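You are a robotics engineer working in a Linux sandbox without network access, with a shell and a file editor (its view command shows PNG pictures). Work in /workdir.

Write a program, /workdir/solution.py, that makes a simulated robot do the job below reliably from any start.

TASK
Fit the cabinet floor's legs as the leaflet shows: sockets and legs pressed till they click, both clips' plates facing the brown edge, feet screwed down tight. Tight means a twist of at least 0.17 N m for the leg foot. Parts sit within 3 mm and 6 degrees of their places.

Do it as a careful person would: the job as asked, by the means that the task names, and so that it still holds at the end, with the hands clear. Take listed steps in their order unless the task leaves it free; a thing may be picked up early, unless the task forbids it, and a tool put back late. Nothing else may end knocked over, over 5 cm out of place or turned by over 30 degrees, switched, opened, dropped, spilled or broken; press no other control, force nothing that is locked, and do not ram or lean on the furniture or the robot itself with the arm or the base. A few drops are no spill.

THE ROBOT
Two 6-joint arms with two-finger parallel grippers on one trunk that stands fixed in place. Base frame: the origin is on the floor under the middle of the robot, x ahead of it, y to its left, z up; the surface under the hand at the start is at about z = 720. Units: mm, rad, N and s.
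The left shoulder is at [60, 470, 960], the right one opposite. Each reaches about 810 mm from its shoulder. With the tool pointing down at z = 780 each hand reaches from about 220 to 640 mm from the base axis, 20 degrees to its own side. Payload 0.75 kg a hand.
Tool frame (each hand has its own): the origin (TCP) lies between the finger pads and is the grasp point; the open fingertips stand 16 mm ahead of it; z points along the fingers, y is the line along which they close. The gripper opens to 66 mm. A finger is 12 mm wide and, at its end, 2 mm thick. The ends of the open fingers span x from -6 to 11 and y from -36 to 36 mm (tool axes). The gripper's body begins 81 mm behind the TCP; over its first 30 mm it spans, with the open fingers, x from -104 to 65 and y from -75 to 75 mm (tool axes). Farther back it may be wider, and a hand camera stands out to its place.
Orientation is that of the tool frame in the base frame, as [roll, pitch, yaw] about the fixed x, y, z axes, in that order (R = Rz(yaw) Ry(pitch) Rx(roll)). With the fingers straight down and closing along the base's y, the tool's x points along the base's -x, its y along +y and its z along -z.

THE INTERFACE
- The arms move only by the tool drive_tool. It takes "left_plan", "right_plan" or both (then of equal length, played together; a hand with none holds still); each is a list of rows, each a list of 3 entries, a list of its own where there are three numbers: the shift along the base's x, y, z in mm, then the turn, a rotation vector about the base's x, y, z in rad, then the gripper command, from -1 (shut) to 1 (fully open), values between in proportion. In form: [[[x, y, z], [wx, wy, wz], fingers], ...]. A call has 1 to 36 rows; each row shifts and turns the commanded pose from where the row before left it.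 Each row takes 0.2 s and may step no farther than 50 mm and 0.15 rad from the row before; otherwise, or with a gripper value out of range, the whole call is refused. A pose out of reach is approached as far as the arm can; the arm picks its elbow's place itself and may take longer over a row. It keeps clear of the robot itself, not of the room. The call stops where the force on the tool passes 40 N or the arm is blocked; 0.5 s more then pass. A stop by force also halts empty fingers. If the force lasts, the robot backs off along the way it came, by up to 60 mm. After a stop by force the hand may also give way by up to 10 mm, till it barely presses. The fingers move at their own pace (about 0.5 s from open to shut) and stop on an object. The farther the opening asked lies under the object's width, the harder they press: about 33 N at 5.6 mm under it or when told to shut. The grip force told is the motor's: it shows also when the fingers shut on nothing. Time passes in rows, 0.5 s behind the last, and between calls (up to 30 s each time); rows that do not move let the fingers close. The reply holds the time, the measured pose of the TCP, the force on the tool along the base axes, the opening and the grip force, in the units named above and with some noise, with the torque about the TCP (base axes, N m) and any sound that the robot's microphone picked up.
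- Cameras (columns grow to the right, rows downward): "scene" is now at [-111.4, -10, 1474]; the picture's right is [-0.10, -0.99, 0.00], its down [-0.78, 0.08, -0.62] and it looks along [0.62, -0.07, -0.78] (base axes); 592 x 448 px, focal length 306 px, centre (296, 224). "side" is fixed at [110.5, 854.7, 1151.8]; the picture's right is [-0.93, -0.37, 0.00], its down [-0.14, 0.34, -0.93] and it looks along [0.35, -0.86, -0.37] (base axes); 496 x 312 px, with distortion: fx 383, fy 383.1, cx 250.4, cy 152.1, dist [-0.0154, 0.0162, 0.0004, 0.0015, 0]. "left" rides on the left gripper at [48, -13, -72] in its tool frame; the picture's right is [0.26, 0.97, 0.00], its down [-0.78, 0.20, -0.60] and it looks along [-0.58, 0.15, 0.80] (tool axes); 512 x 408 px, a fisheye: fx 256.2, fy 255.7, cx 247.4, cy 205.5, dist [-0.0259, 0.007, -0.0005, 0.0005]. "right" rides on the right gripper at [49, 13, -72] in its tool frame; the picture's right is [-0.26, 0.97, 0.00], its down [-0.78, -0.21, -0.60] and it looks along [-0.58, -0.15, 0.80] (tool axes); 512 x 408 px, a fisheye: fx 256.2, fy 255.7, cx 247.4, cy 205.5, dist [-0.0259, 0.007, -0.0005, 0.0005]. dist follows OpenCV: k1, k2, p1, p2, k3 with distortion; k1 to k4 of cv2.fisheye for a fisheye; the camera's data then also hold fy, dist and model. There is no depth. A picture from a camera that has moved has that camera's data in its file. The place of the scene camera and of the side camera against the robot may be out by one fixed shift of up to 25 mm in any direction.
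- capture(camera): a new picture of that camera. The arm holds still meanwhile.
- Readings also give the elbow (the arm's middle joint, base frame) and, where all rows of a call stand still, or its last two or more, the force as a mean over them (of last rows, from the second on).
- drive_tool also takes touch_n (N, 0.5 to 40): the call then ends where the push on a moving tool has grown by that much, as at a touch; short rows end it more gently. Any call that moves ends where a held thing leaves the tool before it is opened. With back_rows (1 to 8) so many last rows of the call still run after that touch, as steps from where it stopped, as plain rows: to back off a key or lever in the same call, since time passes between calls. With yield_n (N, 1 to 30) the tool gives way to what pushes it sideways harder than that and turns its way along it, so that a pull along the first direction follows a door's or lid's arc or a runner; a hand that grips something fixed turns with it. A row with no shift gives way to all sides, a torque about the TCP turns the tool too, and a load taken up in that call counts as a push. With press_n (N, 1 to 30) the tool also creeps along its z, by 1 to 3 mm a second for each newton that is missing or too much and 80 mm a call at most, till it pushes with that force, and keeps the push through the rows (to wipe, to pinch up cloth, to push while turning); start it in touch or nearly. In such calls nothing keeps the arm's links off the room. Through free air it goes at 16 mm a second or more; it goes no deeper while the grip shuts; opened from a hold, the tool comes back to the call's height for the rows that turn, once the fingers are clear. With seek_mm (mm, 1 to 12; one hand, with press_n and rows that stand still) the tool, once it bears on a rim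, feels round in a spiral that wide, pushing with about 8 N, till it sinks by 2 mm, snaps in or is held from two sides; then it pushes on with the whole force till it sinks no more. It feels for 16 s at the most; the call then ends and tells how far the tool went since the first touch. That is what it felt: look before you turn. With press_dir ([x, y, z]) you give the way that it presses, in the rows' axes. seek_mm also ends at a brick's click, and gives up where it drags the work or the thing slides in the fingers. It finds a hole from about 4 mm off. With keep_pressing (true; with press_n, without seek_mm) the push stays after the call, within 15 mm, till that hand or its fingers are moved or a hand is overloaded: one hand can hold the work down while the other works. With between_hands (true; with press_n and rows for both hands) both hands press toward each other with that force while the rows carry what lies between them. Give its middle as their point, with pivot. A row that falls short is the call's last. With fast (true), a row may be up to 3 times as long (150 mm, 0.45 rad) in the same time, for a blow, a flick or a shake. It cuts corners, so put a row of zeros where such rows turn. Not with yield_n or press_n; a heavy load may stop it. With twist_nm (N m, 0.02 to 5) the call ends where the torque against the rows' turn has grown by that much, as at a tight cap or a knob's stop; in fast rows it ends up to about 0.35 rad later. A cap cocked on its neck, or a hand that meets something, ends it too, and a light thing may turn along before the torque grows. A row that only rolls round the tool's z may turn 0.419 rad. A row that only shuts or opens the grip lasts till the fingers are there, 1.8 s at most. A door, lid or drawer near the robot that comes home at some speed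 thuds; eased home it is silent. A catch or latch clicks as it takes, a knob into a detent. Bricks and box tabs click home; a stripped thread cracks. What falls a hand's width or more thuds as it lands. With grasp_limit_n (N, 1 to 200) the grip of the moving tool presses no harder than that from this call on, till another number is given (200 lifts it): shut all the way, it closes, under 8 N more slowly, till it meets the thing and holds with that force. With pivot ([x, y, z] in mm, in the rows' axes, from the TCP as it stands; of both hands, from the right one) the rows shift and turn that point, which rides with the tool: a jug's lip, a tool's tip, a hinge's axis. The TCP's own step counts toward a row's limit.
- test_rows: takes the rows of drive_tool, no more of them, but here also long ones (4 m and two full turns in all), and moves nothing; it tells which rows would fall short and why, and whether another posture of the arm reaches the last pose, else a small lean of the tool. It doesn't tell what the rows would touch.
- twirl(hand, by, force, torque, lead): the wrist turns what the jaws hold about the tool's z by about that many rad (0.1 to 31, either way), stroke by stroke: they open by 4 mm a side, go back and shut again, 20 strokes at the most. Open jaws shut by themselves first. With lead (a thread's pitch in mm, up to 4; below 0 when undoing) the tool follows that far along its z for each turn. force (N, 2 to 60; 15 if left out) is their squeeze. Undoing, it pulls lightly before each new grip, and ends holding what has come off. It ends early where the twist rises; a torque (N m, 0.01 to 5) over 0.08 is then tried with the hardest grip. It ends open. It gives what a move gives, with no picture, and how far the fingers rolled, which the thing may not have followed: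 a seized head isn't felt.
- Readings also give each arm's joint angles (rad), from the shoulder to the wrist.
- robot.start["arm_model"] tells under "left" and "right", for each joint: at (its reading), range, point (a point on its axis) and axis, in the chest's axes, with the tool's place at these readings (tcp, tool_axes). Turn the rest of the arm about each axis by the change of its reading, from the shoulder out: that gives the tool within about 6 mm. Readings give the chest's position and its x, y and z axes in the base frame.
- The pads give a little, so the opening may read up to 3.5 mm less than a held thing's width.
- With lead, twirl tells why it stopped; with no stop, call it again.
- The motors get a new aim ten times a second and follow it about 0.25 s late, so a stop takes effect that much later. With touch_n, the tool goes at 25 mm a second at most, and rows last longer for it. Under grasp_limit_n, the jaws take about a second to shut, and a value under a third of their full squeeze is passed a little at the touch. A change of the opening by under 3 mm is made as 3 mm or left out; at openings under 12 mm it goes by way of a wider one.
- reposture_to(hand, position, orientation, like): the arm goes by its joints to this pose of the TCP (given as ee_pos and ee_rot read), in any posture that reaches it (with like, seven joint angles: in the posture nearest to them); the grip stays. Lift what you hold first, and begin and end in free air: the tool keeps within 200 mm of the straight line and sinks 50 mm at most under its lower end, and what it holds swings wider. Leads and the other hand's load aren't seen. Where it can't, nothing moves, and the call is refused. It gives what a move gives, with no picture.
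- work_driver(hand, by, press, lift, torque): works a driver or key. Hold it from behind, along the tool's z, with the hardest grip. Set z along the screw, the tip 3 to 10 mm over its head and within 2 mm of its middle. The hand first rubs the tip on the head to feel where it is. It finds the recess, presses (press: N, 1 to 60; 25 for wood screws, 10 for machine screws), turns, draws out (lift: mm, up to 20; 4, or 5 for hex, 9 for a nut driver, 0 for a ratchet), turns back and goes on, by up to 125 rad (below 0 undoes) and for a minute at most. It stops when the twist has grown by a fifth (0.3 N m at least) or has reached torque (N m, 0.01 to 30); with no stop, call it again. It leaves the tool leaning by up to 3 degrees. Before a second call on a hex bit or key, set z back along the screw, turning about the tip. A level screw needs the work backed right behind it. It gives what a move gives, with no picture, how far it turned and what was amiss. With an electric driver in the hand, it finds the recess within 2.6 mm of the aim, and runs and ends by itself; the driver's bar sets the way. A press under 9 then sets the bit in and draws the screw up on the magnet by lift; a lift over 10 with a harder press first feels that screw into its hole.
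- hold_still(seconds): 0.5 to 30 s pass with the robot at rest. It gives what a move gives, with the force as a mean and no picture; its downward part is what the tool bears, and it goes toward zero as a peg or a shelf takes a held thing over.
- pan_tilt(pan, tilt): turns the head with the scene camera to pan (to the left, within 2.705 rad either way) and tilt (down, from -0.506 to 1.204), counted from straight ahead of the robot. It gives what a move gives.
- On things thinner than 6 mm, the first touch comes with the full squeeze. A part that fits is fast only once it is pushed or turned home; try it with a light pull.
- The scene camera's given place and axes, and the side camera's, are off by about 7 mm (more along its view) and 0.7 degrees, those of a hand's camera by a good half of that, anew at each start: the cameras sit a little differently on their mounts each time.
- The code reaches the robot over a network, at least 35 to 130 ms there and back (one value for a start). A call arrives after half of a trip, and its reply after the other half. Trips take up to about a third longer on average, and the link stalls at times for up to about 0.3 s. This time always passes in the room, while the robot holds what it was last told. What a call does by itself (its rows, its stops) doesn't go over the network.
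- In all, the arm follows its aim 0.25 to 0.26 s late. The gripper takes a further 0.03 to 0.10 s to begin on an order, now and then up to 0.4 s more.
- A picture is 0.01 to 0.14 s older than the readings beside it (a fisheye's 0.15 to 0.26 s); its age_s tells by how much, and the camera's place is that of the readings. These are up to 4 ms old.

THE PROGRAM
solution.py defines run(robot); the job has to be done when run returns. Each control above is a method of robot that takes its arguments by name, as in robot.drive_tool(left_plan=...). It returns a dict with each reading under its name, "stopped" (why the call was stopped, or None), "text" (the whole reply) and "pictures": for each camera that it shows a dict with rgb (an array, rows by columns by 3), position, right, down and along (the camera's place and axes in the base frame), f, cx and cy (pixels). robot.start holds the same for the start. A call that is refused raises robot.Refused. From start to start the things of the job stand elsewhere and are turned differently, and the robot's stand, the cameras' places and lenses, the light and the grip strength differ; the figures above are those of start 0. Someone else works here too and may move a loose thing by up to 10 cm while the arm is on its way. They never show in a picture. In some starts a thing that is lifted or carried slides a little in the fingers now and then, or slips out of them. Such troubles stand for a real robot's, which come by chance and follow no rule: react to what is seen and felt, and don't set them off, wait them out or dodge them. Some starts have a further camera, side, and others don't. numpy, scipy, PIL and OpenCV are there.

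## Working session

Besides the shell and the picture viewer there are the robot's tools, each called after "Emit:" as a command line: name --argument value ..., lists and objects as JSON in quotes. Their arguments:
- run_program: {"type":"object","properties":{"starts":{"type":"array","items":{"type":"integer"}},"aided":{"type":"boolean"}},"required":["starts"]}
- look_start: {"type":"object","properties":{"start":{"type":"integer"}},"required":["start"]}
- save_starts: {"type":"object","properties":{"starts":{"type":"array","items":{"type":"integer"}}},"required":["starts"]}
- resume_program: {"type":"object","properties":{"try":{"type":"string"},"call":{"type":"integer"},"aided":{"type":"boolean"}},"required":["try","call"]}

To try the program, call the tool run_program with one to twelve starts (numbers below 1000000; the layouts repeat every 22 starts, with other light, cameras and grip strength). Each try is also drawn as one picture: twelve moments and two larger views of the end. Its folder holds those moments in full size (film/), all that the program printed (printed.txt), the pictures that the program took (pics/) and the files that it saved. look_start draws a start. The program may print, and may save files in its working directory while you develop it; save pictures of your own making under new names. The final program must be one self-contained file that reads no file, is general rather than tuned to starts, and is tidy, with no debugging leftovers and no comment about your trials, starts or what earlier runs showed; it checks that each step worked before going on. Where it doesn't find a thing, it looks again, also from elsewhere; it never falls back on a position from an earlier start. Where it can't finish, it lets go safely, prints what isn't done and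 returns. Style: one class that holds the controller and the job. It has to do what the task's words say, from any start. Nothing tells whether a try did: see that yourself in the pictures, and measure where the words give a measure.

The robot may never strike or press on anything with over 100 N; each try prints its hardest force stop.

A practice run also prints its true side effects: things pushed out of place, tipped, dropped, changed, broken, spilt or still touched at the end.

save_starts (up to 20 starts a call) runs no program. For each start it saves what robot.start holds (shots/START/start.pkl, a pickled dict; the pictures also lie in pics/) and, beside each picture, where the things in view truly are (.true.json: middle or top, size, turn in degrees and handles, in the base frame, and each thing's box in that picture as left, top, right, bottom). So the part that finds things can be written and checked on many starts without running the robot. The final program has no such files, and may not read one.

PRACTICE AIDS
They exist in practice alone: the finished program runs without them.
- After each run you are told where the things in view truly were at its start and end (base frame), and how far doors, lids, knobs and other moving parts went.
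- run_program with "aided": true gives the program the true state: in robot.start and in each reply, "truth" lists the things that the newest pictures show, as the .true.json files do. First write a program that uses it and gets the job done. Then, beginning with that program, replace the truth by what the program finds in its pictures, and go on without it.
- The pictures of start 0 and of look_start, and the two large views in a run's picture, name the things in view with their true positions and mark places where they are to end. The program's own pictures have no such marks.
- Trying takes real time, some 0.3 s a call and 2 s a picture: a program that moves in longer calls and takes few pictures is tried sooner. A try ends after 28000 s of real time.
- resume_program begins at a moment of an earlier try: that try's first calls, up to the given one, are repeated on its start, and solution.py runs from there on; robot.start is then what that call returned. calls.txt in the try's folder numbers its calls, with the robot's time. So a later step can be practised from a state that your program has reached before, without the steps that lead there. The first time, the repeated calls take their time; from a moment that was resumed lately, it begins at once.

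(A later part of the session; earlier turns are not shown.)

Emit:
run_program --starts '[23,11,13,15,16,17,18,19,20,21,8,14]' --aided true

```text
start 23: the program ran to its end; ended at 2111 s after 783 calls; force stops 0; side effects: none; picture: runs/024_start23/film.png
truly, at the start (base frame, mm): toe-kick clip middle [334.0, 497.0, 734.0], turned -122.0 degrees; toe-kick clip middle [427.0, -193.0, 739.0], turned 18.0 degrees; leg socket middle [330.0, 320.0, 750.0], turned -32.0 degrees; cabinet leg middle [562.0, 500.0, 743.0], turned 90.0 degrees; leg foot middle [420.0, 494.0, 735.0], turned 129.0 degrees; leg socket middle [465.0, -431.0, 737.0], turned -175.0 degrees; cabinet leg middle [538.0, -447.0, 736.0], turned -15.0 degrees; leg foot middle [341.0, -302.0, 747.0], turned -167.0 degrees; leg socket middle [497.0, 279.0, 749.0], turned 117.0 degrees; cabinet leg middle [308.0, 408.0, 748.0], turned -89.0 degrees; leg foot middle [388.0, 405.0, 747.0], turned 178.0 degrees; leg socket middle [531.0, -285.0, 749.0], turned 168.0 degrees; cabinet leg middle [292.0, -374.0, 746.0], turned -180.0 degrees; leg foot middle [425.0, -267.0, 747.0], turned -101.0 degrees; cabinet floor middle [460.0, 40.0, 741.0], turned -90.0 degrees; cabinet legs kit board middle [460.0, 40.0, 734.0], turned -90.0 degrees
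truly, at the end (base frame, mm): toe-kick clip middle [383.0, 178.0, 782.0], turned -89.0 degrees; toe-kick clip middle [383.0, -102.0, 782.0], turned -90.0 degrees; leg socket middle [525.0, 179.0, 757.0], turned -90.0 degrees; cabinet leg middle [389.0, 178.0, 793.0], turned 69.0 degrees; leg foot middle [389.0, 178.0, 831.0], turned -65.0 degrees; leg socket middle [391.0, -102.0, 757.0], turned 90.0 degrees; cabinet leg middle [391.0, -102.0, 793.0], turned -71.0 degrees; leg foot middle [391.0, -102.0, 831.0], turned -28.0 degrees; leg socket middle [389.0, 178.0, 757.0], turned 90.0 degrees; cabinet leg middle [525.0, 179.0, 793.0], turned 105.0 degrees; leg foot middle [525.0, 178.0, 831.0], turned -1.0 degrees; leg socket middle [527.0, -101.0, 757.0], turned -90.0 degrees; cabinet leg middle [527.0, -101.0, 793.0], turned 164.0 degrees; leg foot middle [527.0, -101.0, 831.0], turned -156.0 degrees
All parts are fitted.

start 11: the program ran to its end; ended at 2211 s after 845 calls; force stops 0; side effects: none; picture: runs/024_start11/film.png
truly, at the start (base frame, mm): toe-kick clip middle [477.0, 173.0, 739.0], turned 12.0 degrees; toe-kick clip middle [375.0, -538.0, 727.0], turned -6.0 degrees; leg socket middle [301.0, -64.0, 749.0], turned -89.0 degrees; cabinet leg middle [462.0, 284.0, 748.0], turned -13.0 degrees; leg foot middle [280.0, 286.0, 737.0], turned -94.0 degrees; leg socket middle [433.0, -304.0, 749.0], turned -152.0 degrees; cabinet leg middle [310.0, -531.0, 736.0], turned 10.0 degrees; leg foot middle [657.0, -469.0, 737.0], turned -1.0 degrees; leg socket middle [545.0, 195.0, 751.0], turned -90.0 degrees; cabinet leg middle [303.0, 441.0, 736.0], turned 116.0 degrees; leg foot middle [619.0, 312.0, 747.0], turned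 -89.0 degrees; leg socket middle [521.0, -410.0, 749.0], turned 15.0 degrees; cabinet leg middle [325.0, -402.0, 748.0], turned -56.0 degrees; leg foot middle [640.0, -394.0, 735.0], turned -131.0 degrees; cabinet floor middle [460.0, -60.0, 741.0], turned -90.0 degrees; cabinet legs kit board middle [460.0, -60.0, 734.0], turned -90.0 degrees
truly, at the end (base frame, mm): toe-kick clip middle [387.0, 77.0, 782.0], turned -90.0 degrees; toe-kick clip middle [387.0, -202.0, 782.0], turned -88.0 degrees; leg socket middle [394.0, -201.0, 757.0], turned -90.0 degrees; cabinet leg middle [530.0, 79.0, 793.0], turned 180.0 degrees; leg foot middle [394.0, 78.0, 831.0], turned -151.0 degrees; leg socket middle [394.0, 78.0, 757.0], turned -90.0 degrees; cabinet leg middle [394.0, -201.0, 793.0], turned 134.0 degrees; leg foot middle [393.0, -202.0, 831.0], turned 121.0 degrees; leg socket middle [530.0, 79.0, 757.0], turned -90.0 degrees; cabinet leg middle [394.0, 78.0, 793.0], turned -130.0 degrees; leg foot middle [530.0, 79.0, 831.0], turned 106.0 degrees; leg socket middle [530.0, -202.0, 757.0], turned -90.0 degrees; cabinet leg middle [530.0, -202.0, 793.0], turned 140.0 degrees; leg foot middle [530.0, -201.0, 831.0], turned -12.0 degrees
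All parts are fitted.

start 13: the program ran to its end; ended at 2226 s after 856 calls; force stops 0; side effects: none; picture: runs/024_start13/film.png
truly, at the start (base frame, mm): toe-kick clip middle [282.0, 250.0, 734.0], turned 76.0 degrees; toe-kick clip middle [640.0, -183.0, 734.0], turned 19.0 degrees; leg socket middle [640.0, 367.0, 738.0], turned 61.0 degrees; cabinet leg middle [595.0, 439.0, 748.0], turned 76.0 degrees; leg foot middle [280.0, 382.0, 737.0], turned -109.0 degrees; leg socket middle [298.0, -324.0, 743.0], turned 24.0 degrees; cabinet leg middle [600.0, -389.0, 736.0], turned -152.0 degrees; leg foot middle [428.0, -271.0, 747.0], turned 57.0 degrees; leg socket middle [448.0, 431.0, 749.0], turned -100.0 degrees; cabinet leg middle [398.0, 574.0, 736.0], turned 46.0 degrees; leg foot middle [610.0, 568.0, 735.0], turned -93.0 degrees; leg socket middle [297.0, -226.0, 743.0], turned -16.0 degrees; cabinet leg middle [442.0, -170.0, 748.0], turned -91.0 degrees; leg foot middle [570.0, -207.0, 747.0], turned 70.0 degrees; cabinet floor middle [460.0, 90.0, 741.0], turned -90.0 degrees; cabinet legs kit board middle [460.0, 90.0, 734.0], turned -90.0 degrees
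truly, at the end (base frame, mm): toe-kick clip middle [379.0, -50.0, 782.0], turned -92.0 degrees; toe-kick clip middle [377.0, 229.0, 782.0], turned -88.0 degrees; leg socket middle [384.0, 229.0, 757.0], turned 90.0 degrees; cabinet leg middle [383.0, 229.0, 794.0], turned -134.0 degrees; leg foot middle [382.0, 228.0, 832.0], turned -37.0 degrees; leg socket middle [385.0, -50.0, 757.0], turned -90.0 degrees; cabinet leg middle [385.0, -50.0, 793.0], turned 147.0 degrees; leg foot middle [385.0, -50.0, 831.0], turned -123.0 degrees; leg socket middle [521.0, 229.0, 757.0], turned -90.0 degrees; cabinet leg middle [521.0, 230.0, 793.0], turned -165.0 degrees; leg foot middle [521.0, 230.0, 831.0], turned -44.0 degrees; leg socket middle [521.0, -51.0, 757.0], turned -90.0 degrees; cabinet leg middle [521.0, -51.0, 793.0], turned -179.0 degrees; leg foot middle [521.0, -51.0, 831.0], turned -61.0 degrees
All parts are fitted.

start 15: the program ran to its end; ended at 2092 s after 849 calls; force stops 0; side effects: none; picture: runs/024_start15/film.png
truly, at the start (base frame, mm): toe-kick clip middle [568.0, 371.0, 739.0], turned -177.0 degrees; toe-kick clip middle [388.0, -285.0, 739.0], turned -119.0 degrees; leg socket middle [305.0, 339.0, 749.0], turned 71.0 degrees; cabinet leg middle [619.0, 452.0, 748.0], turned -16.0 degrees; leg foot middle [299.0, 503.0, 735.0], turned 78.0 degrees; leg socket middle [375.0, -215.0, 751.0], turned -90.0 degrees; cabinet leg middle [608.0, -224.0, 748.0], turned -2.0 degrees; leg foot middle [592.0, -450.0, 735.0], turned 36.0 degrees; leg socket middle [545.0, 295.0, 751.0], turned -90.0 degrees; cabinet leg middle [581.0, 513.0, 736.0], turned -17.0 degrees; leg foot middle [409.0, 492.0, 735.0], turned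 58.0 degrees; leg socket middle [510.0, -323.0, 749.0], turned -56.0 degrees; cabinet leg middle [389.0, -479.0, 736.0], turned 122.0 degrees; leg foot middle [497.0, -440.0, 735.0], turned -9.0 degrees; cabinet floor middle [460.0, 40.0, 741.0], turned -90.0 degrees; cabinet legs kit board middle [460.0, 40.0, 734.0], turned -90.0 degrees
truly, at the end (base frame, mm): toe-kick clip middle [389.0, 179.0, 782.0], turned -89.0 degrees; toe-kick clip middle [385.0, -101.0, 782.0], turned -92.0 degrees; leg socket middle [395.0, 179.0, 757.0], turned -91.0 degrees; cabinet leg middle [391.0, -102.0, 793.0], turned 177.0 degrees; leg foot middle [531.0, 178.0, 832.0], turned 18.0 degrees; leg socket middle [391.0, -101.0, 757.0], turned 89.0 degrees; cabinet leg middle [531.0, 178.0, 793.0], turned -166.0 degrees; leg foot middle [528.0, -103.0, 831.0], turned 174.0 degrees; leg socket middle [531.0, 178.0, 757.0], turned -91.0 degrees; cabinet leg middle [395.0, 179.0, 793.0], turned -165.0 degrees; leg foot middle [395.0, 179.0, 831.0], turned 150.0 degrees; leg socket middle [528.0, -103.0, 757.0], turned -91.0 degrees; cabinet leg middle [528.0, -103.0, 793.0], turned 29.0 degrees; leg foot middle [391.0, -102.0, 832.0], turned -173.0 degrees
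All parts are fitted.

start 16: the program ran to its end; ended at 2153 s after 848 calls; force stops 0; side effects: none; picture: runs/024_start16/film.png
truly, at the start (base frame, mm): toe-kick clip middle [553.0, 330.0, 739.0], turned -134.0 degrees; toe-kick clip middle [339.0, -145.0, 735.0], turned -170.0 degrees; leg socket middle [425.0, 295.0, 751.0], turned -90.0 degrees; cabinet leg middle [356.0, 415.0, 748.0], turned -172.0 degrees; leg foot middle [420.0, 493.0, 735.0], turned 66.0 degrees; leg socket middle [506.0, -204.0, 749.0], turned 16.0 degrees; cabinet leg middle [494.0, -274.0, 748.0], turned 17.0 degrees; leg foot middle [337.0, -323.0, 735.0], turned 104.0 degrees; leg socket middle [683.0, 404.0, 742.0], turned 69.0 degrees; cabinet leg middle [589.0, 503.0, 736.0], turned 169.0 degrees; leg foot middle [657.0, 499.0, 735.0], turned 62.0 degrees; leg socket middle [697.0, -279.0, 737.0], turned 133.0 degrees; cabinet leg middle [361.0, -254.0, 748.0], turned 135.0 degrees; leg foot middle [632.0, -383.0, 747.0], turned 28.0 degrees; cabinet floor middle [510.0, 40.0, 741.0], turned -90.0 degrees; cabinet legs kit board middle [510.0, 40.0, 734.0], turned -90.0 degrees
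truly, at the end (base frame, mm): toe-kick clip middle [439.0, -100.0, 782.0], turned -91.0 degrees; toe-kick clip middle [435.0, 180.0, 782.0], turned -88.0 degrees; leg socket middle [577.0, 183.0, 757.0], turned 91.0 degrees; cabinet leg middle [441.0, 180.0, 793.0], turned 75.0 degrees; leg foot middle [577.0, 184.0, 831.0], turned -96.0 degrees; leg socket middle [581.0, -97.0, 757.0], turned -89.0 degrees; cabinet leg middle [445.0, -99.0, 793.0], turned -74.0 degrees; leg foot middle [445.0, -99.0, 831.0], turned 89.0 degrees; leg socket middle [441.0, 181.0, 757.0], turned 91.0 degrees; cabinet leg middle [577.0, 183.0, 793.0], turned 90.0 degrees; leg foot middle [441.0, 180.0, 832.0], turned 93.0 degrees; leg socket middle [445.0, -99.0, 757.0], turned 91.0 degrees; cabinet leg middle [581.0, -97.0, 793.0], turned 177.0 degrees; leg foot middle [581.0, -96.0, 831.0], turned -118.0 degrees
All parts are fitted.

start 17: the program ran to its end; ended at 3414 s after 1365 calls; force stops 5, the hardest at 48 N; side effects: none; picture: runs/024_start17/film.png
truly, at the start (base frame, mm): toe-kick clip middle [485.0, 275.0, 739.0], turned 28.0 degrees; toe-kick clip middle [532.0, -540.0, 727.0], turned 46.0 degrees; leg socket middle [358.0, 277.0, 749.0], turned 117.0 degrees; cabinet leg middle [438.0, 413.0, 742.0], turned 90.0 degrees; leg foot middle [689.0, 277.0, 735.0], turned 113.0 degrees; leg socket middle [381.0, -542.0, 737.0], turned 68.0 degrees; cabinet leg middle [346.0, -255.0, 748.0], turned -178.0 degrees; leg foot middle [355.0, -328.0, 747.0], turned -84.0 degrees; leg socket middle [595.0, 195.0, 751.0], turned -90.0 degrees; cabinet leg middle [386.0, 403.0, 743.0], turned 90.0 degrees; leg foot middle [609.0, 300.0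, 747.0], turned 54.0 degrees; leg socket middle [525.0, -399.0, 749.0], turned 121.0 degrees; cabinet leg middle [646.0, -375.0, 748.0], turned 86.0 degrees; leg foot middle [649.0, -449.0, 747.0], turned 109.0 degrees; cabinet floor middle [510.0, -60.0, 741.0], turned -90.0 degrees; cabinet legs kit board middle [510.0, -60.0, 734.0], turned -90.0 degrees
truly, at the end (base frame, mm): toe-kick clip middle [442.0, 78.0, 782.0], turned -94.0 degrees; toe-kick clip middle [430.0, -203.0, 782.0], turned -95.0 degrees; leg socket middle [448.0, 77.0, 757.0], turned 88.0 degrees; cabinet leg middle [584.0, 71.0, 793.0], turned 117.0 degrees; leg foot middle [449.0, 78.0, 831.0], turned 172.0 degrees; leg socket middle [436.0, -204.0, 757.0], turned 88.0 degrees; cabinet leg middle [572.0, -210.0, 793.0], turned -122.0 degrees; leg foot middle [572.0, -209.0, 831.0], turned 138.0 degrees; leg socket middle [584.0, 70.0, 757.0], turned 88.0 degrees; cabinet leg middle [436.0, -204.0, 793.0], turned -71.0 degrees; leg foot middle [584.0, 71.0, 831.0], turned 160.0 degrees; leg socket middle [572.0, -210.0, 757.0], turned 88.0 degrees; cabinet leg middle [448.0, 77.0, 793.0], turned 73.0 degrees; leg foot middle [436.0, -204.0, 831.0], turned 92.0 degrees
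All parts are fitted.

start 18: the program ran to its end; ended at 2085 s after 803 calls; force stops 0; side effects: none; picture: runs/024_start18/film.png
truly, at the start (base frame, mm): toe-kick clip middle [642.0, 323.0, 739.0], turned -21.0 degrees; toe-kick clip middle [337.0, -432.0, 735.0], turned 158.0 degrees; leg socket middle [338.0, 263.0, 742.0], turned -26.0 degrees; cabinet leg middle [459.0, 312.0, 748.0], turned 95.0 degrees; leg foot middle [473.0, 419.0, 747.0], turned 151.0 degrees; leg socket middle [466.0, -373.0, 749.0], turned -10.0 degrees; cabinet leg middle [399.0, -351.0, 748.0], turned -178.0 degrees; leg foot middle [543.0, -498.0, 735.0], turned -65.0 degrees; leg socket middle [357.0, 430.0, 739.0], turned 22.0 degrees; cabinet leg middle [585.0, 300.0, 748.0], turned -60.0 degrees; leg foot middle [657.0, 407.0, 747.0], turned -2.0 degrees; leg socket middle [671.0, -437.0, 743.0], turned 160.0 degrees; cabinet leg middle [318.0, -275.0, 739.0], turned 179.0 degrees; leg foot middle [425.0, -498.0, 735.0], turned 75.0 degrees; cabinet floor middle [510.0, -10.0, 741.0], turned -90.0 degrees; cabinet legs kit board middle [510.0, -10.0, 734.0], turned -90.0 degrees
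truly, at the end (base frame, mm): toe-kick clip middle [428.0, 130.0, 782.0], turned -90.0 degrees; toe-kick clip middle [433.0, -151.0, 782.0], turned -89.0 degrees; leg socket middle [436.0, 129.0, 757.0], turned -89.0 degrees; cabinet leg middle [440.0, -152.0, 793.0], turned -89.0 degrees; leg foot middle [573.0, 132.0, 831.0], turned -118.0 degrees; leg socket middle [576.0, -150.0, 757.0], turned 91.0 degrees; cabinet leg middle [576.0, -149.0, 793.0], turned -122.0 degrees; leg foot middle [576.0, -149.0, 831.0], turned 10.0 degrees; leg socket middle [572.0, 131.0, 757.0], turned -89.0 degrees; cabinet leg middle [573.0, 132.0, 793.0], turned 83.0 degrees; leg foot middle [436.0, 131.0, 832.0], turned -119.0 degrees; leg socket middle [440.0, -151.0, 757.0], turned -89.0 degrees; cabinet leg middle [436.0, 130.0, 793.0], turned -138.0 degrees; leg foot middle [440.0, -152.0, 831.0], turned -28.0 degrees
All parts are fitted.

start 19: the program ran to its end; ended at 2507 s after 978 calls; force stops 0; side effects: none; picture: runs/024_start19/film.png
truly, at the start (base frame, mm): toe-kick clip middle [336.0, 367.0, 735.0], turned 124.0 degrees; toe-kick clip middle [663.0, -237.0, 739.0], turned 47.0 degrees; leg socket middle [681.0, 435.0, 742.0], turned -49.0 degrees; cabinet leg middle [397.0, 449.0, 748.0], turned -68.0 degrees; leg foot middle [515.0, 562.0, 735.0], turned 118.0 degrees; leg socket middle [339.0, 59.0, 738.0], turned -80.0 degrees; cabinet leg middle [618.0, -399.0, 736.0], turned 16.0 degrees; leg foot middle [362.0, -346.0, 747.0], turned -40.0 degrees; leg socket middle [474.0, 396.0, 749.0], turned 85.0 degrees; cabinet leg middle [378.0, 552.0, 743.0], turned 90.0 degrees; leg foot middle [605.0, 551.0, 735.0],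 turned -91.0 degrees; leg socket middle [547.0, -152.0, 750.0], turned 171.0 degrees; cabinet leg middle [453.0, -396.0, 736.0], turned -139.0 degrees; leg foot middle [430.0, -239.0, 747.0], turned 126.0 degrees; cabinet floor middle [510.0, 90.0, 741.0], turned -90.0 degrees; cabinet legs kit board middle [510.0, 90.0, 734.0], turned -90.0 degrees
truly, at the end (base frame, mm): toe-kick clip middle [419.0, -57.0, 782.0], turned -92.0 degrees; toe-kick clip middle [424.0, 223.0, 782.0], turned -92.0 degrees; leg socket middle [432.0, 223.0, 757.0], turned -91.0 degrees; cabinet leg middle [425.0, -58.0, 793.0], turned 178.0 degrees; leg foot middle [567.0, 219.0, 832.0], turned -77.0 degrees; leg socket middle [561.0, -60.0, 757.0], turned -91.0 degrees; cabinet leg middle [431.0, 223.0, 793.0], turned -175.0 degrees; leg foot middle [425.0, -58.0, 831.0], turned -11.0 degrees; leg socket middle [568.0, 220.0, 757.0], turned 89.0 degrees; cabinet leg middle [568.0, 220.0, 793.0], turned -71.0 degrees; leg foot middle [430.0, 222.0, 832.0], turned 44.0 degrees; leg socket middle [425.0, -57.0, 757.0], turned -91.0 degrees; cabinet leg middle [561.0, -60.0, 793.0], turned -100.0 degrees; leg foot middle [561.0, -60.0, 831.0], turned -100.0 degrees
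Setback: the leg slipped out of the fingers.
Setback: the leg slipped out of the fingers.
All parts are fitted.

start 20: the program ran to its end; ended at 6985 s after 3229 calls; force stops 13, the hardest at 44 N; side effects: none; picture: runs/024_start20/film.png
truly, at the start (base frame, mm): toe-kick clip middle [496.0, 269.0, 739.0], turned 10.0 degrees; toe-kick clip middle [493.0, -286.0, 739.0], turned 120.0 degrees; leg socket middle [335.0, 270.0, 738.0], turned 97.0 degrees; cabinet leg middle [403.0, 351.0, 748.0], turned -176.0 degrees; leg foot middle [451.0, 478.0, 747.0], turned -4.0 degrees; leg socket middle [425.0, -215.0, 751.0], turned -90.0 degrees; cabinet leg middle [350.0, 7.0, 748.0], turned 177.0 degrees; leg foot middle [468.0, -384.0, 747.0], turned -26.0 degrees; leg socket middle [542.0, 377.0, 749.0], turned -120.0 degrees; cabinet leg middle [655.0, 440.0, 748.0], turned 76.0 degrees; leg foot middle [535.0, 535.0, 735.0], turned -53.0 degrees; leg socket middle [629.0, -259.0, 750.0], turned -59.0 degrees; cabinet leg middle [494.0, -191.0, 748.0], turned 26.0 degrees; leg foot middle [657.0, -476.0, 735.0], turned -113.0 degrees; cabinet floor middle [510.0, 40.0, 741.0], turned -90.0 degrees; cabinet legs kit board middle [510.0, 40.0, 734.0], turned -90.0 degrees
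truly, at the end (base frame, mm): toe-kick clip middle [433.0, 179.0, 781.0], turned -92.0 degrees; toe-kick clip middle [422.0, -103.0, 782.0], turned -84.0 degrees; leg socket middle [575.0, 173.0, 757.0], turned -92.0 degrees; cabinet leg middle [428.0, -102.0, 793.0], turned -102.0 degrees; leg foot middle [659.0, -73.0, 747.0], turned -34.0 degrees; leg socket middle [428.0, -102.0, 757.0], turned -92.0 degrees; cabinet leg middle [623.0, -98.0, 768.0], turned -136.0 degrees; leg foot middle [649.0, -124.0, 760.0], turned -138.0 degrees; leg socket middle [439.0, 179.0, 756.0], turned 88.0 degrees; cabinet leg middle [439.0, 179.0, 793.0], turned -134.0 degrees; leg foot middle [428.0, -103.0, 831.0], turned 108.0 degrees; leg socket middle [598.0, -73.0, 776.0], turned -140.0 degrees; cabinet leg middle [575.0, 174.0, 793.0], turned -167.0 degrees; leg foot middle [576.0, 174.0, 832.0], turned 5.0 degrees
Setback: the socket slipped out of the fingers.
Setback: the socket slipped out of the fingers.
Setback: the leg slipped out of the fingers.
Setback: the foot is not where it should be.
Setback: the foot is not where it should be.
Setback: the foot is not where it should be.
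Setback: the foot is not where it should be.
Not done: foot, foot

start 21: the program ran to its end; ended at 2306 s after 894 calls; force stops 0; side effects: none; picture: runs/024_start21/film.png
truly, at the start (base frame, mm): toe-kick clip middle [486.0, 336.0, 739.0], turned -160.0 degrees; toe-kick clip middle [570.0, -302.0, 739.0], turned -115.0 degrees; leg socket middle [382.0, 293.0, 738.0], turned 116.0 degrees; cabinet leg middle [595.0, 537.0, 736.0], turned 35.0 degrees; leg foot middle [723.0, 503.0, 735.0], turned -72.0 degrees; leg socket middle [399.0, -320.0, 743.0], turned -153.0 degrees; cabinet leg middle [700.0, -280.0, 748.0], turned -95.0 degrees; leg foot middle [518.0, -379.0, 747.0], turned -123.0 degrees; leg socket middle [639.0, 394.0, 749.0], turned -43.0 degrees; cabinet leg middle [648.0, 506.0, 736.0], turned 171.0 degrees; leg foot middle [495.0, 476.0, 747.0], turned -134.0 degrees; leg socket middle [605.0, -210.0, 749.0], turned 114.0 degrees; cabinet leg middle [747.0, -461.0, 736.0], turned 119.0 degrees; leg foot middle [637.0, -422.0, 737.0], turned 124.0 degrees; cabinet floor middle [560.0, 40.0, 741.0], turned -90.0 degrees; cabinet legs kit board middle [560.0, 40.0, 734.0], turned -90.0 degrees
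truly, at the end (base frame, mm): toe-kick clip middle [487.0, 178.0, 783.0], turned -87.0 degrees; toe-kick clip middle [490.0, -102.0, 782.0], turned -89.0 degrees; leg socket middle [627.0, 180.0, 757.0], turned -89.0 degrees; cabinet leg middle [632.0, -100.0, 793.0], turned -141.0 degrees; leg foot middle [495.0, 180.0, 832.0], turned 154.0 degrees; leg socket middle [632.0, -101.0, 757.0], turned 91.0 degrees; cabinet leg middle [493.0, 179.0, 794.0], turned -158.0 degrees; leg foot middle [632.0, -100.0, 831.0], turned 163.0 degrees; leg socket middle [492.0, 178.0, 758.0], turned -89.0 degrees; cabinet leg middle [496.0, -102.0, 793.0], turned -107.0 degrees; leg foot middle [628.0, 179.0, 831.0], turned -26.0 degrees; leg socket middle [496.0, -103.0, 757.0], turned -89.0 degrees; cabinet leg middle [628.0, 180.0, 793.0], turned 1.0 degrees; leg foot middle [496.0, -101.0, 831.0], turned 88.0 degrees
All parts are fitted.

start 8: the program ran to its end; ended at 2751 s after 1159 calls; force stops 2, the hardest at 49 N; side effects: none; picture: runs/024_start8/film.png
truly, at the start (base frame, mm): toe-kick clip middle [442.0, 213.0, 739.0], turned -163.0 degrees; toe-kick clip middle [459.0, -407.0, 739.0], turned 113.0 degrees; leg socket middle [327.0, 376.0, 749.0], turned 173.0 degrees; cabinet leg middle [637.0, 325.0, 736.0], turned -91.0 degrees; leg foot middle [406.0, 330.0, 748.0], turned -177.0 degrees; leg socket middle [323.0, -521.0, 738.0], turned -76.0 degrees; cabinet leg middle [305.0, -307.0, 748.0], turned -165.0 degrees; leg foot middle [586.0, -553.0, 735.0], turned 88.0 degrees; leg socket middle [363.0, 245.0, 749.0], turned 143.0 degrees; cabinet leg middle [582.0, 430.0, 736.0], turned -156.0 degrees; leg foot middle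 [545.0, 281.0, 747.0], turned -75.0 degrees; leg socket middle [533.0, -322.0, 751.0], turned -170.0 degrees; cabinet leg middle [566.0, -490.0, 748.0], turned -145.0 degrees; leg foot middle [695.0, -328.0, 735.0], turned -109.0 degrees; cabinet floor middle [460.0, -60.0, 741.0], turned -90.0 degrees; cabinet legs kit board middle [460.0, -60.0, 734.0], turned -90.0 degrees
truly, at the end (base frame, mm): toe-kick clip middle [397.0, 79.0, 781.0], turned -84.0 degrees; toe-kick clip middle [389.0, -201.0, 782.0], turned -89.0 degrees; leg socket middle [540.0, 75.0, 759.0], turned 88.0 degrees; cabinet leg middle [404.0, 79.0, 793.0], turned 89.0 degrees; leg foot middle [541.0, 81.0, 841.0], turned 98.0 degrees; leg socket middle [396.0, -201.0, 757.0], turned 88.0 degrees; cabinet leg middle [396.0, -201.0, 793.0], turned 165.0 degrees; leg foot middle [532.0, -206.0, 831.0], turned 178.0 degrees; leg socket middle [404.0, 79.0, 756.0], turned 88.0 degrees; cabinet leg middle [532.0, -206.0, 793.0], turned 165.0 degrees; leg foot middle [396.0, -201.0, 831.0], turned 178.0 degrees; leg socket middle [532.0, -206.0, 757.0], turned 88.0 degrees; cabinet leg middle [541.0, 78.0, 795.0], turned -57.0 degrees; leg foot middle [695.0, -328.0, 735.0], turned -109.0 degrees
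Setback: the leg slipped out of the fingers.
Setback: the foot is not where it should be.
Not done: foot, foot

start 14: the program ran to its end; ended at 1790 s after 696 calls; force stops 0; side effects: none; picture: runs/024_start14/film.png
truly, at the start (base frame, mm): toe-kick clip middle [299.0, 359.0, 740.0], turned -46.0 degrees; toe-kick clip middle [453.0, -209.0, 739.0], turned -136.0 degrees; leg socket middle [375.0, 295.0, 751.0], turned -90.0 degrees; cabinet leg middle [520.0, 539.0, 736.0], turned 47.0 degrees; leg foot middle [691.0, 344.0, 735.0], turned -93.0 degrees; leg socket middle [304.0, -247.0, 743.0], turned 14.0 degrees; cabinet leg middle [537.0, -296.0, 748.0], turned 99.0 degrees; leg foot middle [408.0, -366.0, 748.0], turned 0.0 degrees; leg socket middle [308.0, 508.0, 737.0], turned 16.0 degrees; cabinet leg middle [402.0, 408.0, 748.0], turned -178.0 degrees; leg foot middle [407.0, 513.0, 735.0], turned -175.0 degrees; leg socket middle [440.0, -287.0, 749.0], turned -82.0 degrees; cabinet leg middle [533.0, -439.0, 736.0], turned -22.0 degrees; leg foot middle [333.0, -432.0, 735.0], turned -63.0 degrees; cabinet floor middle [460.0, 40.0, 741.0], turned -90.0 degrees; cabinet legs kit board middle [460.0, 40.0, 734.0], turned -90.0 degrees
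truly, at the end (base frame, mm): toe-kick clip middle [386.0, 180.0, 781.0], turned -83.0 degrees; toe-kick clip middle [391.0, -100.0, 782.0], turned -89.0 degrees; leg socket middle [528.0, 183.0, 757.0], turned -89.0 degrees; cabinet leg middle [528.0, 183.0, 793.0], turned 95.0 degrees; leg foot middle [691.0, 344.0, 735.0], turned -93.0 degrees; leg socket middle [534.0, -97.0, 757.0], turned -89.0 degrees; cabinet leg middle [534.0, -97.0, 793.0], turned -90.0 degrees; leg foot middle [398.0, -101.0, 832.0], turned -115.0 degrees; leg socket middle [392.0, 180.0, 756.0], turned 91.0 degrees; cabinet leg middle [392.0, 180.0, 793.0], turned -117.0 degrees; leg foot middle [528.0, 182.0, 831.0], turned 156.0 degrees; leg socket middle [398.0, -100.0, 757.0], turned -89.0 degrees; cabinet leg middle [398.0, -100.0, 794.0], turned -65.0 degrees; leg foot middle [534.0, -96.0, 831.0], turned 88.0 degrees
Setback: the socket slipped out of the fingers.
Not done: foot
```

```bash
cd /workdir; grep -n "==\|SETBACK\|!!\|next\|put\|pick\|search" runs/024_start14/out.txt | sed -n '/foot/,$p' | cut -c1-190 | tail -60
```

```text
238:[396] == foot 3  real 1247 
239:[396]   next 1.3s right cost 0.1 foot(-138 -473 -16 t2 h-1 q2.1 k0.0) lean 20 op 66 -> goal [  68. -140.   81.] tilt 0 tool head 60 lean 20
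240:[403]   pick True score 0.71 [ 0.57 -0.    2.56 -2.06 -1.41  0.1 ] 48.4
241:[403] == foot 3  real 1261 held
250:[412] == foot 3  real 1288 held
293:[502] == foot 1  real 1754 
294:[502]   next 0.7s right cost 0.0 foot(-57 -405 -1 t5 h-0 q2.2 k0.0) lean 0 op 66 -> goal [ -68. -140.   81.] tilt 0 tool head -0 lean 0
295:[508]   pick True score 0.78 [ 1.14 -0.22 -1.37 -4.24 -3.61 -0.02] 48.4
296:[508] == foot 1  real 1769 held
305:[516] == foot 1  real 1790 held
340:[588] == foot 2  real 2165 
341:[588]   next 0.5s left cost 0.0 foot(-60 471 -15 t3 h0 q2.1 k0.0) lean 10 op 66 -> goal [ 68. 140.  81.] tilt 0 tool head -75 lean 10
342:[591]   pick False score 0.76 [  1.36  -0.92  -0.72  -9.12 -10.57   0.69] 65.7
343:[591] == foot 2  real 2173 
344:[591]   next 0.4s left cost 0.0 foot(-59 470 -15 t12 h130 q1.9 k0.0) lean 10 op 66 -> goal [ 68. 140.  81.] tilt 0 tool head -75 lean 10
345:[593]   pick False score 0.73 [-0.48  0.96  0.5  10.81  9.25 -0.08] 65.7
346:[593] == foot 2  real 2179 
347:[593]   next 0.5s left cost 0.0 foot(-59 471 -15 t2 h1 q1.9 k0.0) lean 10 op 66 -> goal [ 68. 140.  81.] tilt 0 tool head -75 lean 10
348:[595]   pick False score 0.77 [  0.75  -1.42  -0.53 -13.44  -8.61  -0.02] 65.7
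349:[595] == foot 2  real 2186 
350:[595]   next 0.4s left cost 0.1 foot(-58 470 -15 t14 h121 q2.0 k0.0) lean 10 op 66 -> goal [ 68. 140.  81.] tilt 0 tool head -75 lean 10
352:[597]   pick False score 0.72 [-1.12  1.66 -0.05 13.22 13.82 -0.98] 65.7
353:[597] == foot 2  real 2193 
354:[597]   next 0.5s left cost 0.0 foot(-59 471 -15 t7 h0 q2.1 k0.0) lean 10 op 66 -> goal [ 68. 140.  81.] tilt 0 tool head -75 lean 10
355:[603]   pick True score 0.80 [ 0.98 -0.17  1.1  -1.99 -7.83  0.05] 48.0
356:[603] == foot 2  real 2203 held
363:[614] == foot 2  real 2250 held
401:[691] == foot 0  real 2649 
402:[691]   next 10.3s None
403:[691] == foot 0  real 2659 
406:[693]   next 9.8s None
407:[693] == foot 0  real 2679 
410:[695]   next 10.0s None
```

```bash
cd /workdir && grep -n "==\|SETBACK\|!!\|pick False\|search\|inserted None\|inspect.*False" runs/024_start17/out.txt | cut -c1-170 | grep -v "stopped in row 3 .* it sank" | head -90
```

```text
1:[33]   search
6:[71]   searched short 0
8:[71] == socket 3  real 239 
11:[77] == socket 3  real 256 held
28:[97] == socket 1  real 340 
31:[103] == socket 1  real 350 held
49:[124] == socket 2  real 429 
52:[131] == socket 2  real 447 held
69:[152]   !! left stopped in row 5 (left hand): the force on the tool passed its limit at 41 N (the readings are from after the stop); the commanded pose is now the meas
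89:[171]   !! left stopped in row 4 (left hand): the force on the tool passed its limit at 42 N (the readings are from after the stop); the commanded pose is now the meas
93:[174]   !! left stopped in row 5 (left hand): the force on the tool passed its limit at 48 N (the readings are from after the stop); the commanded pose is now the meas
103:[183]   !! left stopped in row 2 (left hand): the force on the tool passed its limit at 40 N (the readings are from after the stop); the commanded pose is now the mea
113:[192]   !! left stopped in row 4 (left hand): the force on the tool passed its limit at 40 N (the readings are from after the stop); the commanded pose is now the mea
119:[205] == socket 2  real 800 
125:[209]   pick False score 0.45 [ -1.63  -1.27   0.57 -29.59  26.56  -0.18] 59.7
126:[209] == socket 2  real 812 
129:[211]   pick False score 0.69 [  1.42   2.06   1.91  27.14 -25.65   0.55] 59.7
130:[211] == socket 2  real 821 
133:[220] == socket 2  real 837 held
139:[233] == socket 2  real 874 
142:[239] == socket 2  real 889 held
181:[290]   inserted None
184:[298] == socket 2  real 1213 
187:[307] == socket 2  real 1223 held
226:[357]   inserted None
229:[366] == socket 2  real 1527 
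232:[373] == socket 2  real 1537 held
267:[422]   inserted None
271:[431] == socket 2  real 1866 
274:[438] == socket 2  real 1882 held
280:[456] == socket 2  real 1944 
283:[462] == socket 2  real 1957 held
320:[507]   inserted None
324:[515] == socket 2  real 2327 
327:[524] == socket 2  real 2339 held
362:[572]   inserted None
365:[581] == socket 2  real 2752 
368:[590] == socket 2  real 2764 held
407:[641]   inserted None
411:[650] == socket 2  real 3170 
414:[659] == socket 2  real 3183 held
435:[685] == socket 0  real 3291 
438:[691] == socket 0  real 3304 held
460:[720] == leg 3  real 3419 
464:[723] == leg 3  real 3429 
468:[725] == leg 3  real 3435 
471:[733] == leg 3  real 3445 held
486:[751] == leg 1  real 3499 
490:[753] == leg 1  real 3504 
494:[755] == leg 1  real 3507 
498:[762] == leg 1  real 3527 held
502:[771] == leg 1  real 3545 
513:[792] == leg 1  real 3590 held
526:[807] == leg 2  real 3638 
529:[814] == leg 2  real 3652 held
544:[830] == leg 0  real 3705 
547:[840] == leg 0  real 3724 held
550:[849] == leg 0  real 3739 
553:[856] == leg 0  real 3754 held
570:[875] == clip 1  real 3812 
573:[883] == clip 1  real 3825 held
582:[902] == square 1 real 3874
585:[904] == clip 0  real 3878 
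588:[912] == clip 0  real 3890 held
597:[931] == square 0 real 3942
600:[934] == foot 3  real 3949 
603:[942] == foot 3  real 3963 held
612:[951] == foot 3  real 3986 held
651:[1031] == foot 1  real 4382 
654:[1037] == foot 1  real 4395 held
664:[1045] == foot 1  real 4417 held
702:[1119] == foot 2  real 4804 
705:[1129] == foot 2  real 4838 held
712:[1134] == foot 2  real 4857 held
764:[1244] == foot 0  real 5518 
767:[1251] == foot 0  real 5533 held
776:[1260] == foot 0  real 5566 held
814:[1333] == square 1 real 5990
825:[1361] == square 0 real 6059
```

```bash
cd /workdir && sed -n 49,182p runs/024_start17/out.txt | sed 's/  */ /g' | cut -c1-150
```

```text
[124] == socket 2 real 429 
[124] next 1.1s left cost 2.0 socket(78 255 1 t1 h-0 q1.9 k0.0) lean 30 op 60 -> goal [ 68. 140. 7.] tilt 0 tool head -45 lean 30
[131] pick True score 0.73 [ 0.89 0.07 0.89 -0.4 -0.68 0. ] 41.0
[131] == socket 2 real 447 held
[132] hold 0.72 [ 1.49 0.1 -1.42 -0.03 0.07 0.02]
[136] pegs spin -0.3 doubt 0.6 merit 7.6 rival -2.3 score 0.56 True [-0.8 2.9 -1.3]
[136] insert head -44 lean 30 strain 0.1
[139] hold 0.72 [ 0.49 -0.08 0.62 0.15 0.12 -0.09]
[139] floor 0.89 26 [ 0.47 0.43 -0.66] [-0.09 -0.33 -0.17] 
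[142] home 3 [-0.44 0.34 -0.48] 0.3
[143] sink 7 [ 2.23 -1.26 0.97] F [-4.5 2. 4.3]
[144] sink 3 [ 3.55 -2.3 0.82] F [-2.9 2.5 6. ]
[145] seek [ 8.46 -5.17 -4.02] F [-3.8 1.8 11.2] [4.2, -2.6, -4.5]
[145] inserted 4.0
[146] push 6 [ 7.53 -5.02 6.8 ] F [-4.3 2. 17.7] 
[147] push 11 [ 7.39 -4.92 6.72] F [-2.5 1.3 20.3] 
[148] push 16 [ 7.44 -4.97 6.49] F [-1.5 -0.6 25.9] 
[149] push 21 [ 7.35 -4.99 6.4 ] F [-1.6 0.6 27.4] 
[150] push 26 [ 7.57 -4.81 5.64] F [ 1. -1.3 31.6] 
[151] push 30 [ 7.35 -4.72 4.94] F [ 0.5 -1. 34.6] 
[152] !! left stopped in row 5 (left hand): the force on the tool passed its limit at 41 N (the readings are from after the stop); the commanded pose 
[152] push 34 [ 7.47 -4.77 5.37] F [-2.4 2.2 3.1] 
[153] push 0 [ 7.48 -4.86 5.37] F [-2.2 2. 2.4] 
[154] hold 0.78 [ 0.42 0.05 -4.79 -0.62 18.34 0.57]
[155] push 6 [ 7.55 -5.11 8.33] F [ 6.4 -4.1 6.2] 
[156] push 11 [ 7.53 -4.97 8.07] F [-2.8 1.3 16. ] 
[157] push 16 [ 7.96 -5.14 7.71] F [ 0.7 0.7 19.5] 
[158] push 21 [ 8.04 -5.14 7.56] F [ 0.6 -0.1 22.1] 
[159] push 26 [ 8.08 -5.06 6.97] F [ 6. -4.2 24.3] 
[160] push 30 [ 8.08 -4.96 6.55] F [ 3.7 -3.6 30.6] 
[161] push 34 [ 8.18 -5.17 6.39] F [ 2.7 -1.7 32.2] 
[162] push 37 [ 8.18 -5.07 6.3 ] F [ 3.3 -1.6 35.5] 
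[163] push 0 [ 8.57 -5.45 7.11] F [ 1. -1.8 1.8] 
[164] hold 0.55 [-0.94 0.16 -3.76 0.23 19.16 -0.33]
[165] push 6 [ 6.05 -4.15 8.43] F [-5.3 3.2 11.3] 
[166] push 11 [ 5.84 -4.05 8.38] F [-0.9 0.5 15.8] 
[167] push 16 [ 5.87 -3.97 8.05] F [ 1.7 -1.3 22.2] 
[168] push 21 [ 5.97 -4.28 7.95] F [ 0.8 -0.5 23.5] 
[169] push 26 [ 5.93 -4.26 7.87] F [ 2.8 -3.2 29. ] 
[170] push 30 [ 6.06 -4.3 7.75] F [ 0.7 -1.7 33.5] 
[171] !! left stopped in row 4 (left hand): the force on the tool passed its limit at 42 N (the readings are from after the stop); the commanded pose 
[171] push 34 [ 5.66 -4.51 8.05] F [-4.3 4.2 4. ] 
[172] push 0 [ 7.62 -6.22 14.13] F [-0.3 -0.2 1.4] 
[173] hold 0.58 [-0.93 0.09 -2.58 -0.09 13.86 0.1 ]
[174] !! left stopped in row 5 (left hand): the force on the tool passed its limit at 48 N (the readings are from after the stop); the commanded pose 
[174] push 6 [16.89 7.74 22.26] F [-2. 0.5 2.8] 
[175] push 0 [12.77 2.74 18.73] F [ 1.6 -1.6 1.5] 
[176] hold 0.58 [ 0.05 -0.06 -0.13 0.09 -0.04 -0.05]
[177] push 6 [13.34 2.79 18.03] F [-4.4 3.1 16.1] 
[178] push 11 [13.34 2.69 17.92] F [-3.4 3.5 19.9] 
[179] push 16 [13.51 2.77 17.72] F [-0.6 0.6 25.1] 
[180] push 21 [13.87 2.94 16.76] F [ 4.7 -2.2 30. ] 
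[181] push 26 [13.94 3.01 16.55] F [ 3.1 -1.1 34.5] 
[182] push 30 [14.56 3.72 16.63] F [ 4.9 -2.4 38.9] 
[183] !! left stopped in row 2 (left hand): the force on the tool passed its limit at 40 N (the readings are from after the stop); the commanded pose 
[183] push 34 [14.68 4.05 17.04] F [-1.1 0. 2.8] 
[184] push 0 [14.45 2.64 21.68] F [-1.6 0.8 0.9] 
[185] hold 0.59 [-0.01 0.02 0.08 -0.07 -0.02 -0.01]
[186] push 6 [14.71 4.98 17.1 ] F [ 3.5 -1. 8.1] 
[187] push 11 [14.7 5.12 16.65] F [ 3.6 -2.5 15.4] 
[188] push 16 [15.1 5.55 16.26] F [ 6. -4.1 20.4] 
[189] push 21 [15.36 5.73 16.16] F [ 5.9 -3.7 26.1] 
[190] push 26 [16.1 6.72 15.4 ] F [ 7.2 -4. 32.2] 
[191] push 30 [16.48 7.15 14.9 ] F [10.7 -7.2 35.6] 
[192] !! left stopped in row 4 (left hand): the force on the tool passed its limit at 40 N (the readings are from after the stop); the commanded pose 
[192] push 34 [16.85 7.23 15.31] F [0.1 0.5 1.1] 
[193] push 0 [17.1 6.15 19.33] F [-0.2 0.2 1.6] 
[194] hold 0.57 [-0.03 0.02 0.02 0.03 0.04 -0.04]
[195] put left cost 1.8 held lean 82 op 0 -> goal [-65. 80. 20.] tilt 30 tool head 0 lean 52
[198] hold 0.62 [ 0.03 0.03 0.05 -0.03 -0. 0.01]
[205] == socket 2 real 800 
[205] examine socket(-65 79 20 t30 h0 q0.8 k1.0) 0
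[207] stock ~socket(-85 77 17 t24 h-145 q2.0 k0.0)
[207] -> socket(-85 77 17 t24 h-145 q2.0 k0.0)
[207] next 1.1s left cost 2.2 socket(-158 336 -3 t1 h-0 q1.9 k0.0) lean 30 op 60 -> goal [ 68. 140. 7.] tilt 0 tool head -30 lean 30
[209] stock ~socket(-160 335 -2 t39 h49 q1.1 k0.0)
[209] pick False score 0.45 [ -1.63 -1.27 0.57 -29.59 26.56 -0.18] 59.7
[209] == socket 2 real 812 
[209] next 0.9s left cost 2.1 socket(-160 335 -2 t39 h47 q1.1 k0.0) lean 30 op 60 -> goal [ 68. 140. 7.] tilt 0 tool head -30 lean 30
[211] stock ~socket(-159 337 -0 t2 h-0 q1.9 k0.0)
[211] pick False score 0.69 [ 1.42 2.06 1.91 27.14 -25.65 0.55] 59.7
[211] == socket 2 real 821 
[211] next 1.1s left cost 2.2 socket(-159 337 -0 t2 h0 q1.9 k0.0) lean 30 op 60 -> goal [ 68. 140. 7.] tilt 0 tool head -30 lean 30
[220] pick True score 0.78 [ 0.48 0.06 -0.05 2.24 -0.71 0.01] 40.8
[220] == socket 2 real 837 held
[221] hold 0.72 [-0.93 0.15 -1.39 -0.34 0.05 0.12]
[225] pegs spin 25.2 doubt 1.1 merit 10.9 rival -3.1 score 0.61 True [-0.5 3. -0.8]
[225] put left cost 1.8 held lean 30 op 0 -> goal [35. 80. 17.] tilt 0 tool head -25 lean 30
[227] hold 0.72 [ 0.04 -0.03 -0.06 0.12 -0.14 -0.07]
[233] stock ~socket(31 89 17 t24 h110 q1.6 k1.0)
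[233] == socket 2 real 874 
[233] next 0.6s left cost 1.6 socket(31 89 17 t24 h110 q1.6 k1.0) lean 30 op 60 -> goal [ 68. 140. 7.] tilt 0 tool head -15 lean 30
[239] pick True score 0.80 [-0.36 -1.54 -0.08 -0.15 -0.16 0.04] 40.6
[239] == socket 2 real 889 held
[240] hold 0.70 [-0.26 0.13 -0.6 0.25 -1.02 -0.14]
[244] pegs spin 3.7 doubt 1.0 merit 10.1 rival -4.4 score 0.59 True [-0.7 3.1 -0.9]
[244] insert head -19 lean 29 strain 0.1
[247] hold 0.75 [ 0.13 -0.06 -0.12 0.06 0.28 -0.03]
[247] floor 0.88 23 [-0. 0. 0.] [0. 0. 0.] 
[249] hold 0.77 [ 0.02 0. -0.04 0.02 -0.04 -0.01]
[249] floor 0.86 19 [-0. 0. 0.] [0. 0. 0.] 
[251] hold 0.76 [-0.01 -0. 0.04 -0.06 -0.03 0.03]
[251] floor 0.86 20 [-0. 0. 0.] [0. 0. 0.] 
[255] home 4 [ 0.17 -0.02 0.68] 0.1
[256] sink 7 [ 1.19 -0.49 0.37] F [-1.3 0.7 5.5]
[257] sink 3 [ 2.19 -0.99 0.53] F [-2.2 1. 8.6]
[258] seek [ 2.56 -1.65 -0.26] F [-6.6 3.2 8.9] [0.1, -0.5, -0.6]
[259] push 0 [ 2.81 -1.63 10.47] F [-2.6 1.4 6.4] 
[261] hold 0.75 [-0.41 -0.01 -0.7 0.03 -1.06 -0.02]
[261] floor 0.86 19 [-0. 0. 0.] [0. 0. 0.] 
[263] hold 0.72 [ 0.01 0.01 -0.02 0.05 -0.03 -0.03]
[263] floor 0.83 15 [-0. 0. 0.] [0. 0. 0.] 
[265] hold 0.76 [-0.02 0. 0.01 0.02 0.01 -0.01]
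[265] floor 0.86 19 [-0. 0. 0.] [0. 0. 0.] 
[270] home 5 [-0.26 0.34 -1.18] 0.3
[271] sink 7 [ 1.12 -0.17 0.59] F [-3. 2.1 6.3]
[272] sink 3 [ 2.56 -0.94 0.36] F [-2.6 2.3 8.4]
[273] seek [ 0.39 -2.4 -0.17] F [-4.6 2. 7.7] [-2.2, -1.2, -0.4]
[274] push 0 [ 0.84 -2.41 10.79] F [-4.7 2.6 8.1] 
[276] hold 0.76 [-0.06 -0. -0.51 -0.17 1.06 0.1 ]
[276] floor 0.86 19 [-0. 0. 0.] [0. 0. 0.] 
[278] hold 0.76 [-0.02 0.02 0.03 -0.04 -0.16 0.02]
[278] floor 0.86 19 [-0. 0. 0.] [0. 0. 0.] 
[280] hold 0.76 [ 0.01 0.01 -0. 0.06 0.04 -0.03]
[280] floor 0.86 19 [-0. 0. 0.] [0. 0. 0.] 
[282] hold 0.78 [-0. -0.02 -0.02 -0.03 -0.01 0.02]
[282] floor 0.86 20 [-0. 0. 0.] [0. 0. 0.] 
[285] home 3 [-0.55 0.02 -0.64] 0.3
[286] sink 7 [ 0.5 -0.6 0.51] F [-3.7 3. 6.6]
[287] sink 3 [ 2.25 -1.53 0.68] F [-1.7 0.2 8.2]
[288] seek [ 3.26 -1.71 0.64] F [-4.8 4.3 9. ] [0.9, -0.3, 0.0]
[289] push 0 [ 4.62 -1.87 11.22] F [-3.5 1.3 7.8] 
[290] inserted None
[290] put left cost 1.1 held lean 29 op 0 -> goal [35. 80. 17.] tilt 0 tool head -34 lean 29
```

```bash
cd /workdir && cat dev/r3.py dev/r2.py dev/lib.py
```

```text
import pickle,sys,numpy as np
L=pickle.load(open(f'/workdir/runs/{sys.argv[1]}/log.pkl','rb')); a,b=int(sys.argv[2]),int(sys.argv[3]); last=None
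for i,(n,k,o) in enumerate(L):
    if not a<=i<=b or not o.get('truth') or 'time_s' not in o: continue
    tr=o['truth']; fl=[t for t in tr if t['name']=='cabinet floor']
    s=(str(fl[0]['centre'][:2])+' %g'%fl[0]['yaw'] if fl else '')+' | '+' | '.join('%s y%g t%g'%(t['centre'],t['yaw'],t['tilt']) for t in tr if any(w in t['name'] for w in sys.argv[4].split(',')))
    if s!=last: print(i,o['time_s'],s.replace('.0',''))
    last=s
PARTS='abc'
exec(open('/workdir/dev/lib.py').read())
run=sys.argv[1]; ids=[int(a) for a in sys.argv[2].split(',')]
half=int(sys.argv[3]) if len(sys.argv)>3 else 0
V,F=views_of(run); K={k.name:k for k in KINDS}; ims=[]
for v in V:
    if v.i not in ids: continue
    fits=[]; t=''
    for n,T in v.notes:
        if n in K: f=fit_pose([v],K[n],T,[1e-3]*3+[1e-5]*3,(2,)); fits.append(f); t+=' %s %.2f'%(n,f.score) if f.count else ''
        elif n=='floor': fits.append(fit_pose([v],floor_shape(),T,[1e-3]*3+[1e-5]*3,(2,)))
    v.rgb=255*(v.rgb/255)**.7
    if half:
        c=project(v,min((T for n,T in v.notes if n in K),key=lambda T:norm(T[:3,3]-v.tool[:3,3]))[:3,3]).astype(int); sc=max(1,round(210/half))
        ims.append(label(draw(v,fits,(c[0]-half,c[1]-half,c[0]+half,c[1]+half),sc),'%d %s%s'%(v.i,v.tag.split('/')[0],t[:30])))
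    else: ims.append(label(draw(v,fits,None,1),'%d %s%s'%(v.i,v.tag.split('/')[0],t[:40])))
sheet(ims,3)
import pickle,time,sys,glob,json,os
for _f in sorted(glob.glob('/workdir/src/[a-z]_*.py')): 
    if os.path.basename(_f)[0] in globals().get('PARTS','ab'): exec(compile(open(_f).read(),_f,'exec'))
np.set_printoptions(precision=2, suppress=True, linewidth=170)
def load(run):
    L=pickle.load(open(f'/workdir/runs/{run}/log.pkl','rb'))
    return L
def draw(view,fits,crop=None,sc=2,gain=1):
    im=np.clip(view.rgb*gain,0,255).astype(np.uint8)[...,::-1]
    x0,y0,x1,y1=crop or (0,0,im.shape[1],im.shape[0])
    im=cv2.resize(cv2.copyMakeBorder(im,300,300,300,300,0)[y0+300:y1+300,x0+300:x1+300],None,fx=sc,fy=sc,interpolation=cv2.INTER_CUBIC)
    for f in fits:
        for u,a,b in zip(project(view,f.edges.points),f.agrees,f.edges.bounding):
            cv2.circle(im,(int((u[0]-x0+.5)*sc),int((u[1]-y0+.5)*sc)),1,((0,255,0) if b else (255,255,0)) if a>.4 else (0,0,255),-1)
    return im
def label(im,t):
    for i,l in enumerate(str(t).split('\n')): cv2.putText(im,l,(4,14+14*i),0,.45,(0,0,0),3); cv2.putText(im,l,(4,14+14*i),0,.45,(0,255,255),1)
    return im
def sheet(ims,cols,out='/workdir/tmp/a.png'):
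    h=max(i.shape[0] for i in ims); w=max(i.shape[1] for i in ims)
    ims=[cv2.copyMakeBorder(i,0,h-i.shape[0],0,w-i.shape[1],0) for i in ims]
    while len(ims)%cols: ims.append(np.zeros_like(ims[0]))
    cv2.imwrite(out,np.vstack([np.hstack(ims[i:i+cols]) for i in range(0,len(ims),cols)]))
def load(run):
    L=pickle.load(open(f'/workdir/runs/{run}/log.pkl','rb')); return L
def pic(run,L,i,cam):
    p=dict(L[i][2]['pictures'][cam])
    if 'rgb' not in p: p['rgb']=cv2.imread(f'/workdir/runs/{run}/pics/{i:03d}_{cam}.png')[...,::-1]
    return p
def views_of(run):
    L=load(run); V,F=pickle.load(open(f'/workdir/runs/{run}/views.pkl','rb')); out=[]
    for i,h,tool,T,op,tag,*notes in V:
        v=make_view(pic(run,L,i,h)); v.i,v.h,v.tool,v.T,v.opening,v.tag,v.bare=i,h,tool,T,op,tag,v.clear.copy(); v.truth=L[i][2].get("truth",[]); v.notes=notes[0] if notes else []
        for side in (1,-1):
            for c in finger_hulls(op,side): hide(v,apply(tool,c))
        out.append(v)
    return out,F
def pic(run,L,i,cam):
    p=dict(L[i][2]['pictures'][cam])
    if 'rgb' not in p:
        k=sum(1 for n,kw,o in L[:i+1] if cam in (o.get('pictures') or {}))
        fs=sorted(glob.glob(f'/workdir/runs/{run}/pics/*_{cam}.png'),key=lambda f:int(os.path.basename(f).split('_')[0]))
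        n=sum(1 for n,kw,o in L if cam in (o.get('pictures') or {}))
        p['rgb']=cv2.imread(fs[k-1+len(fs)-n])[...,::-1]
    return p
```

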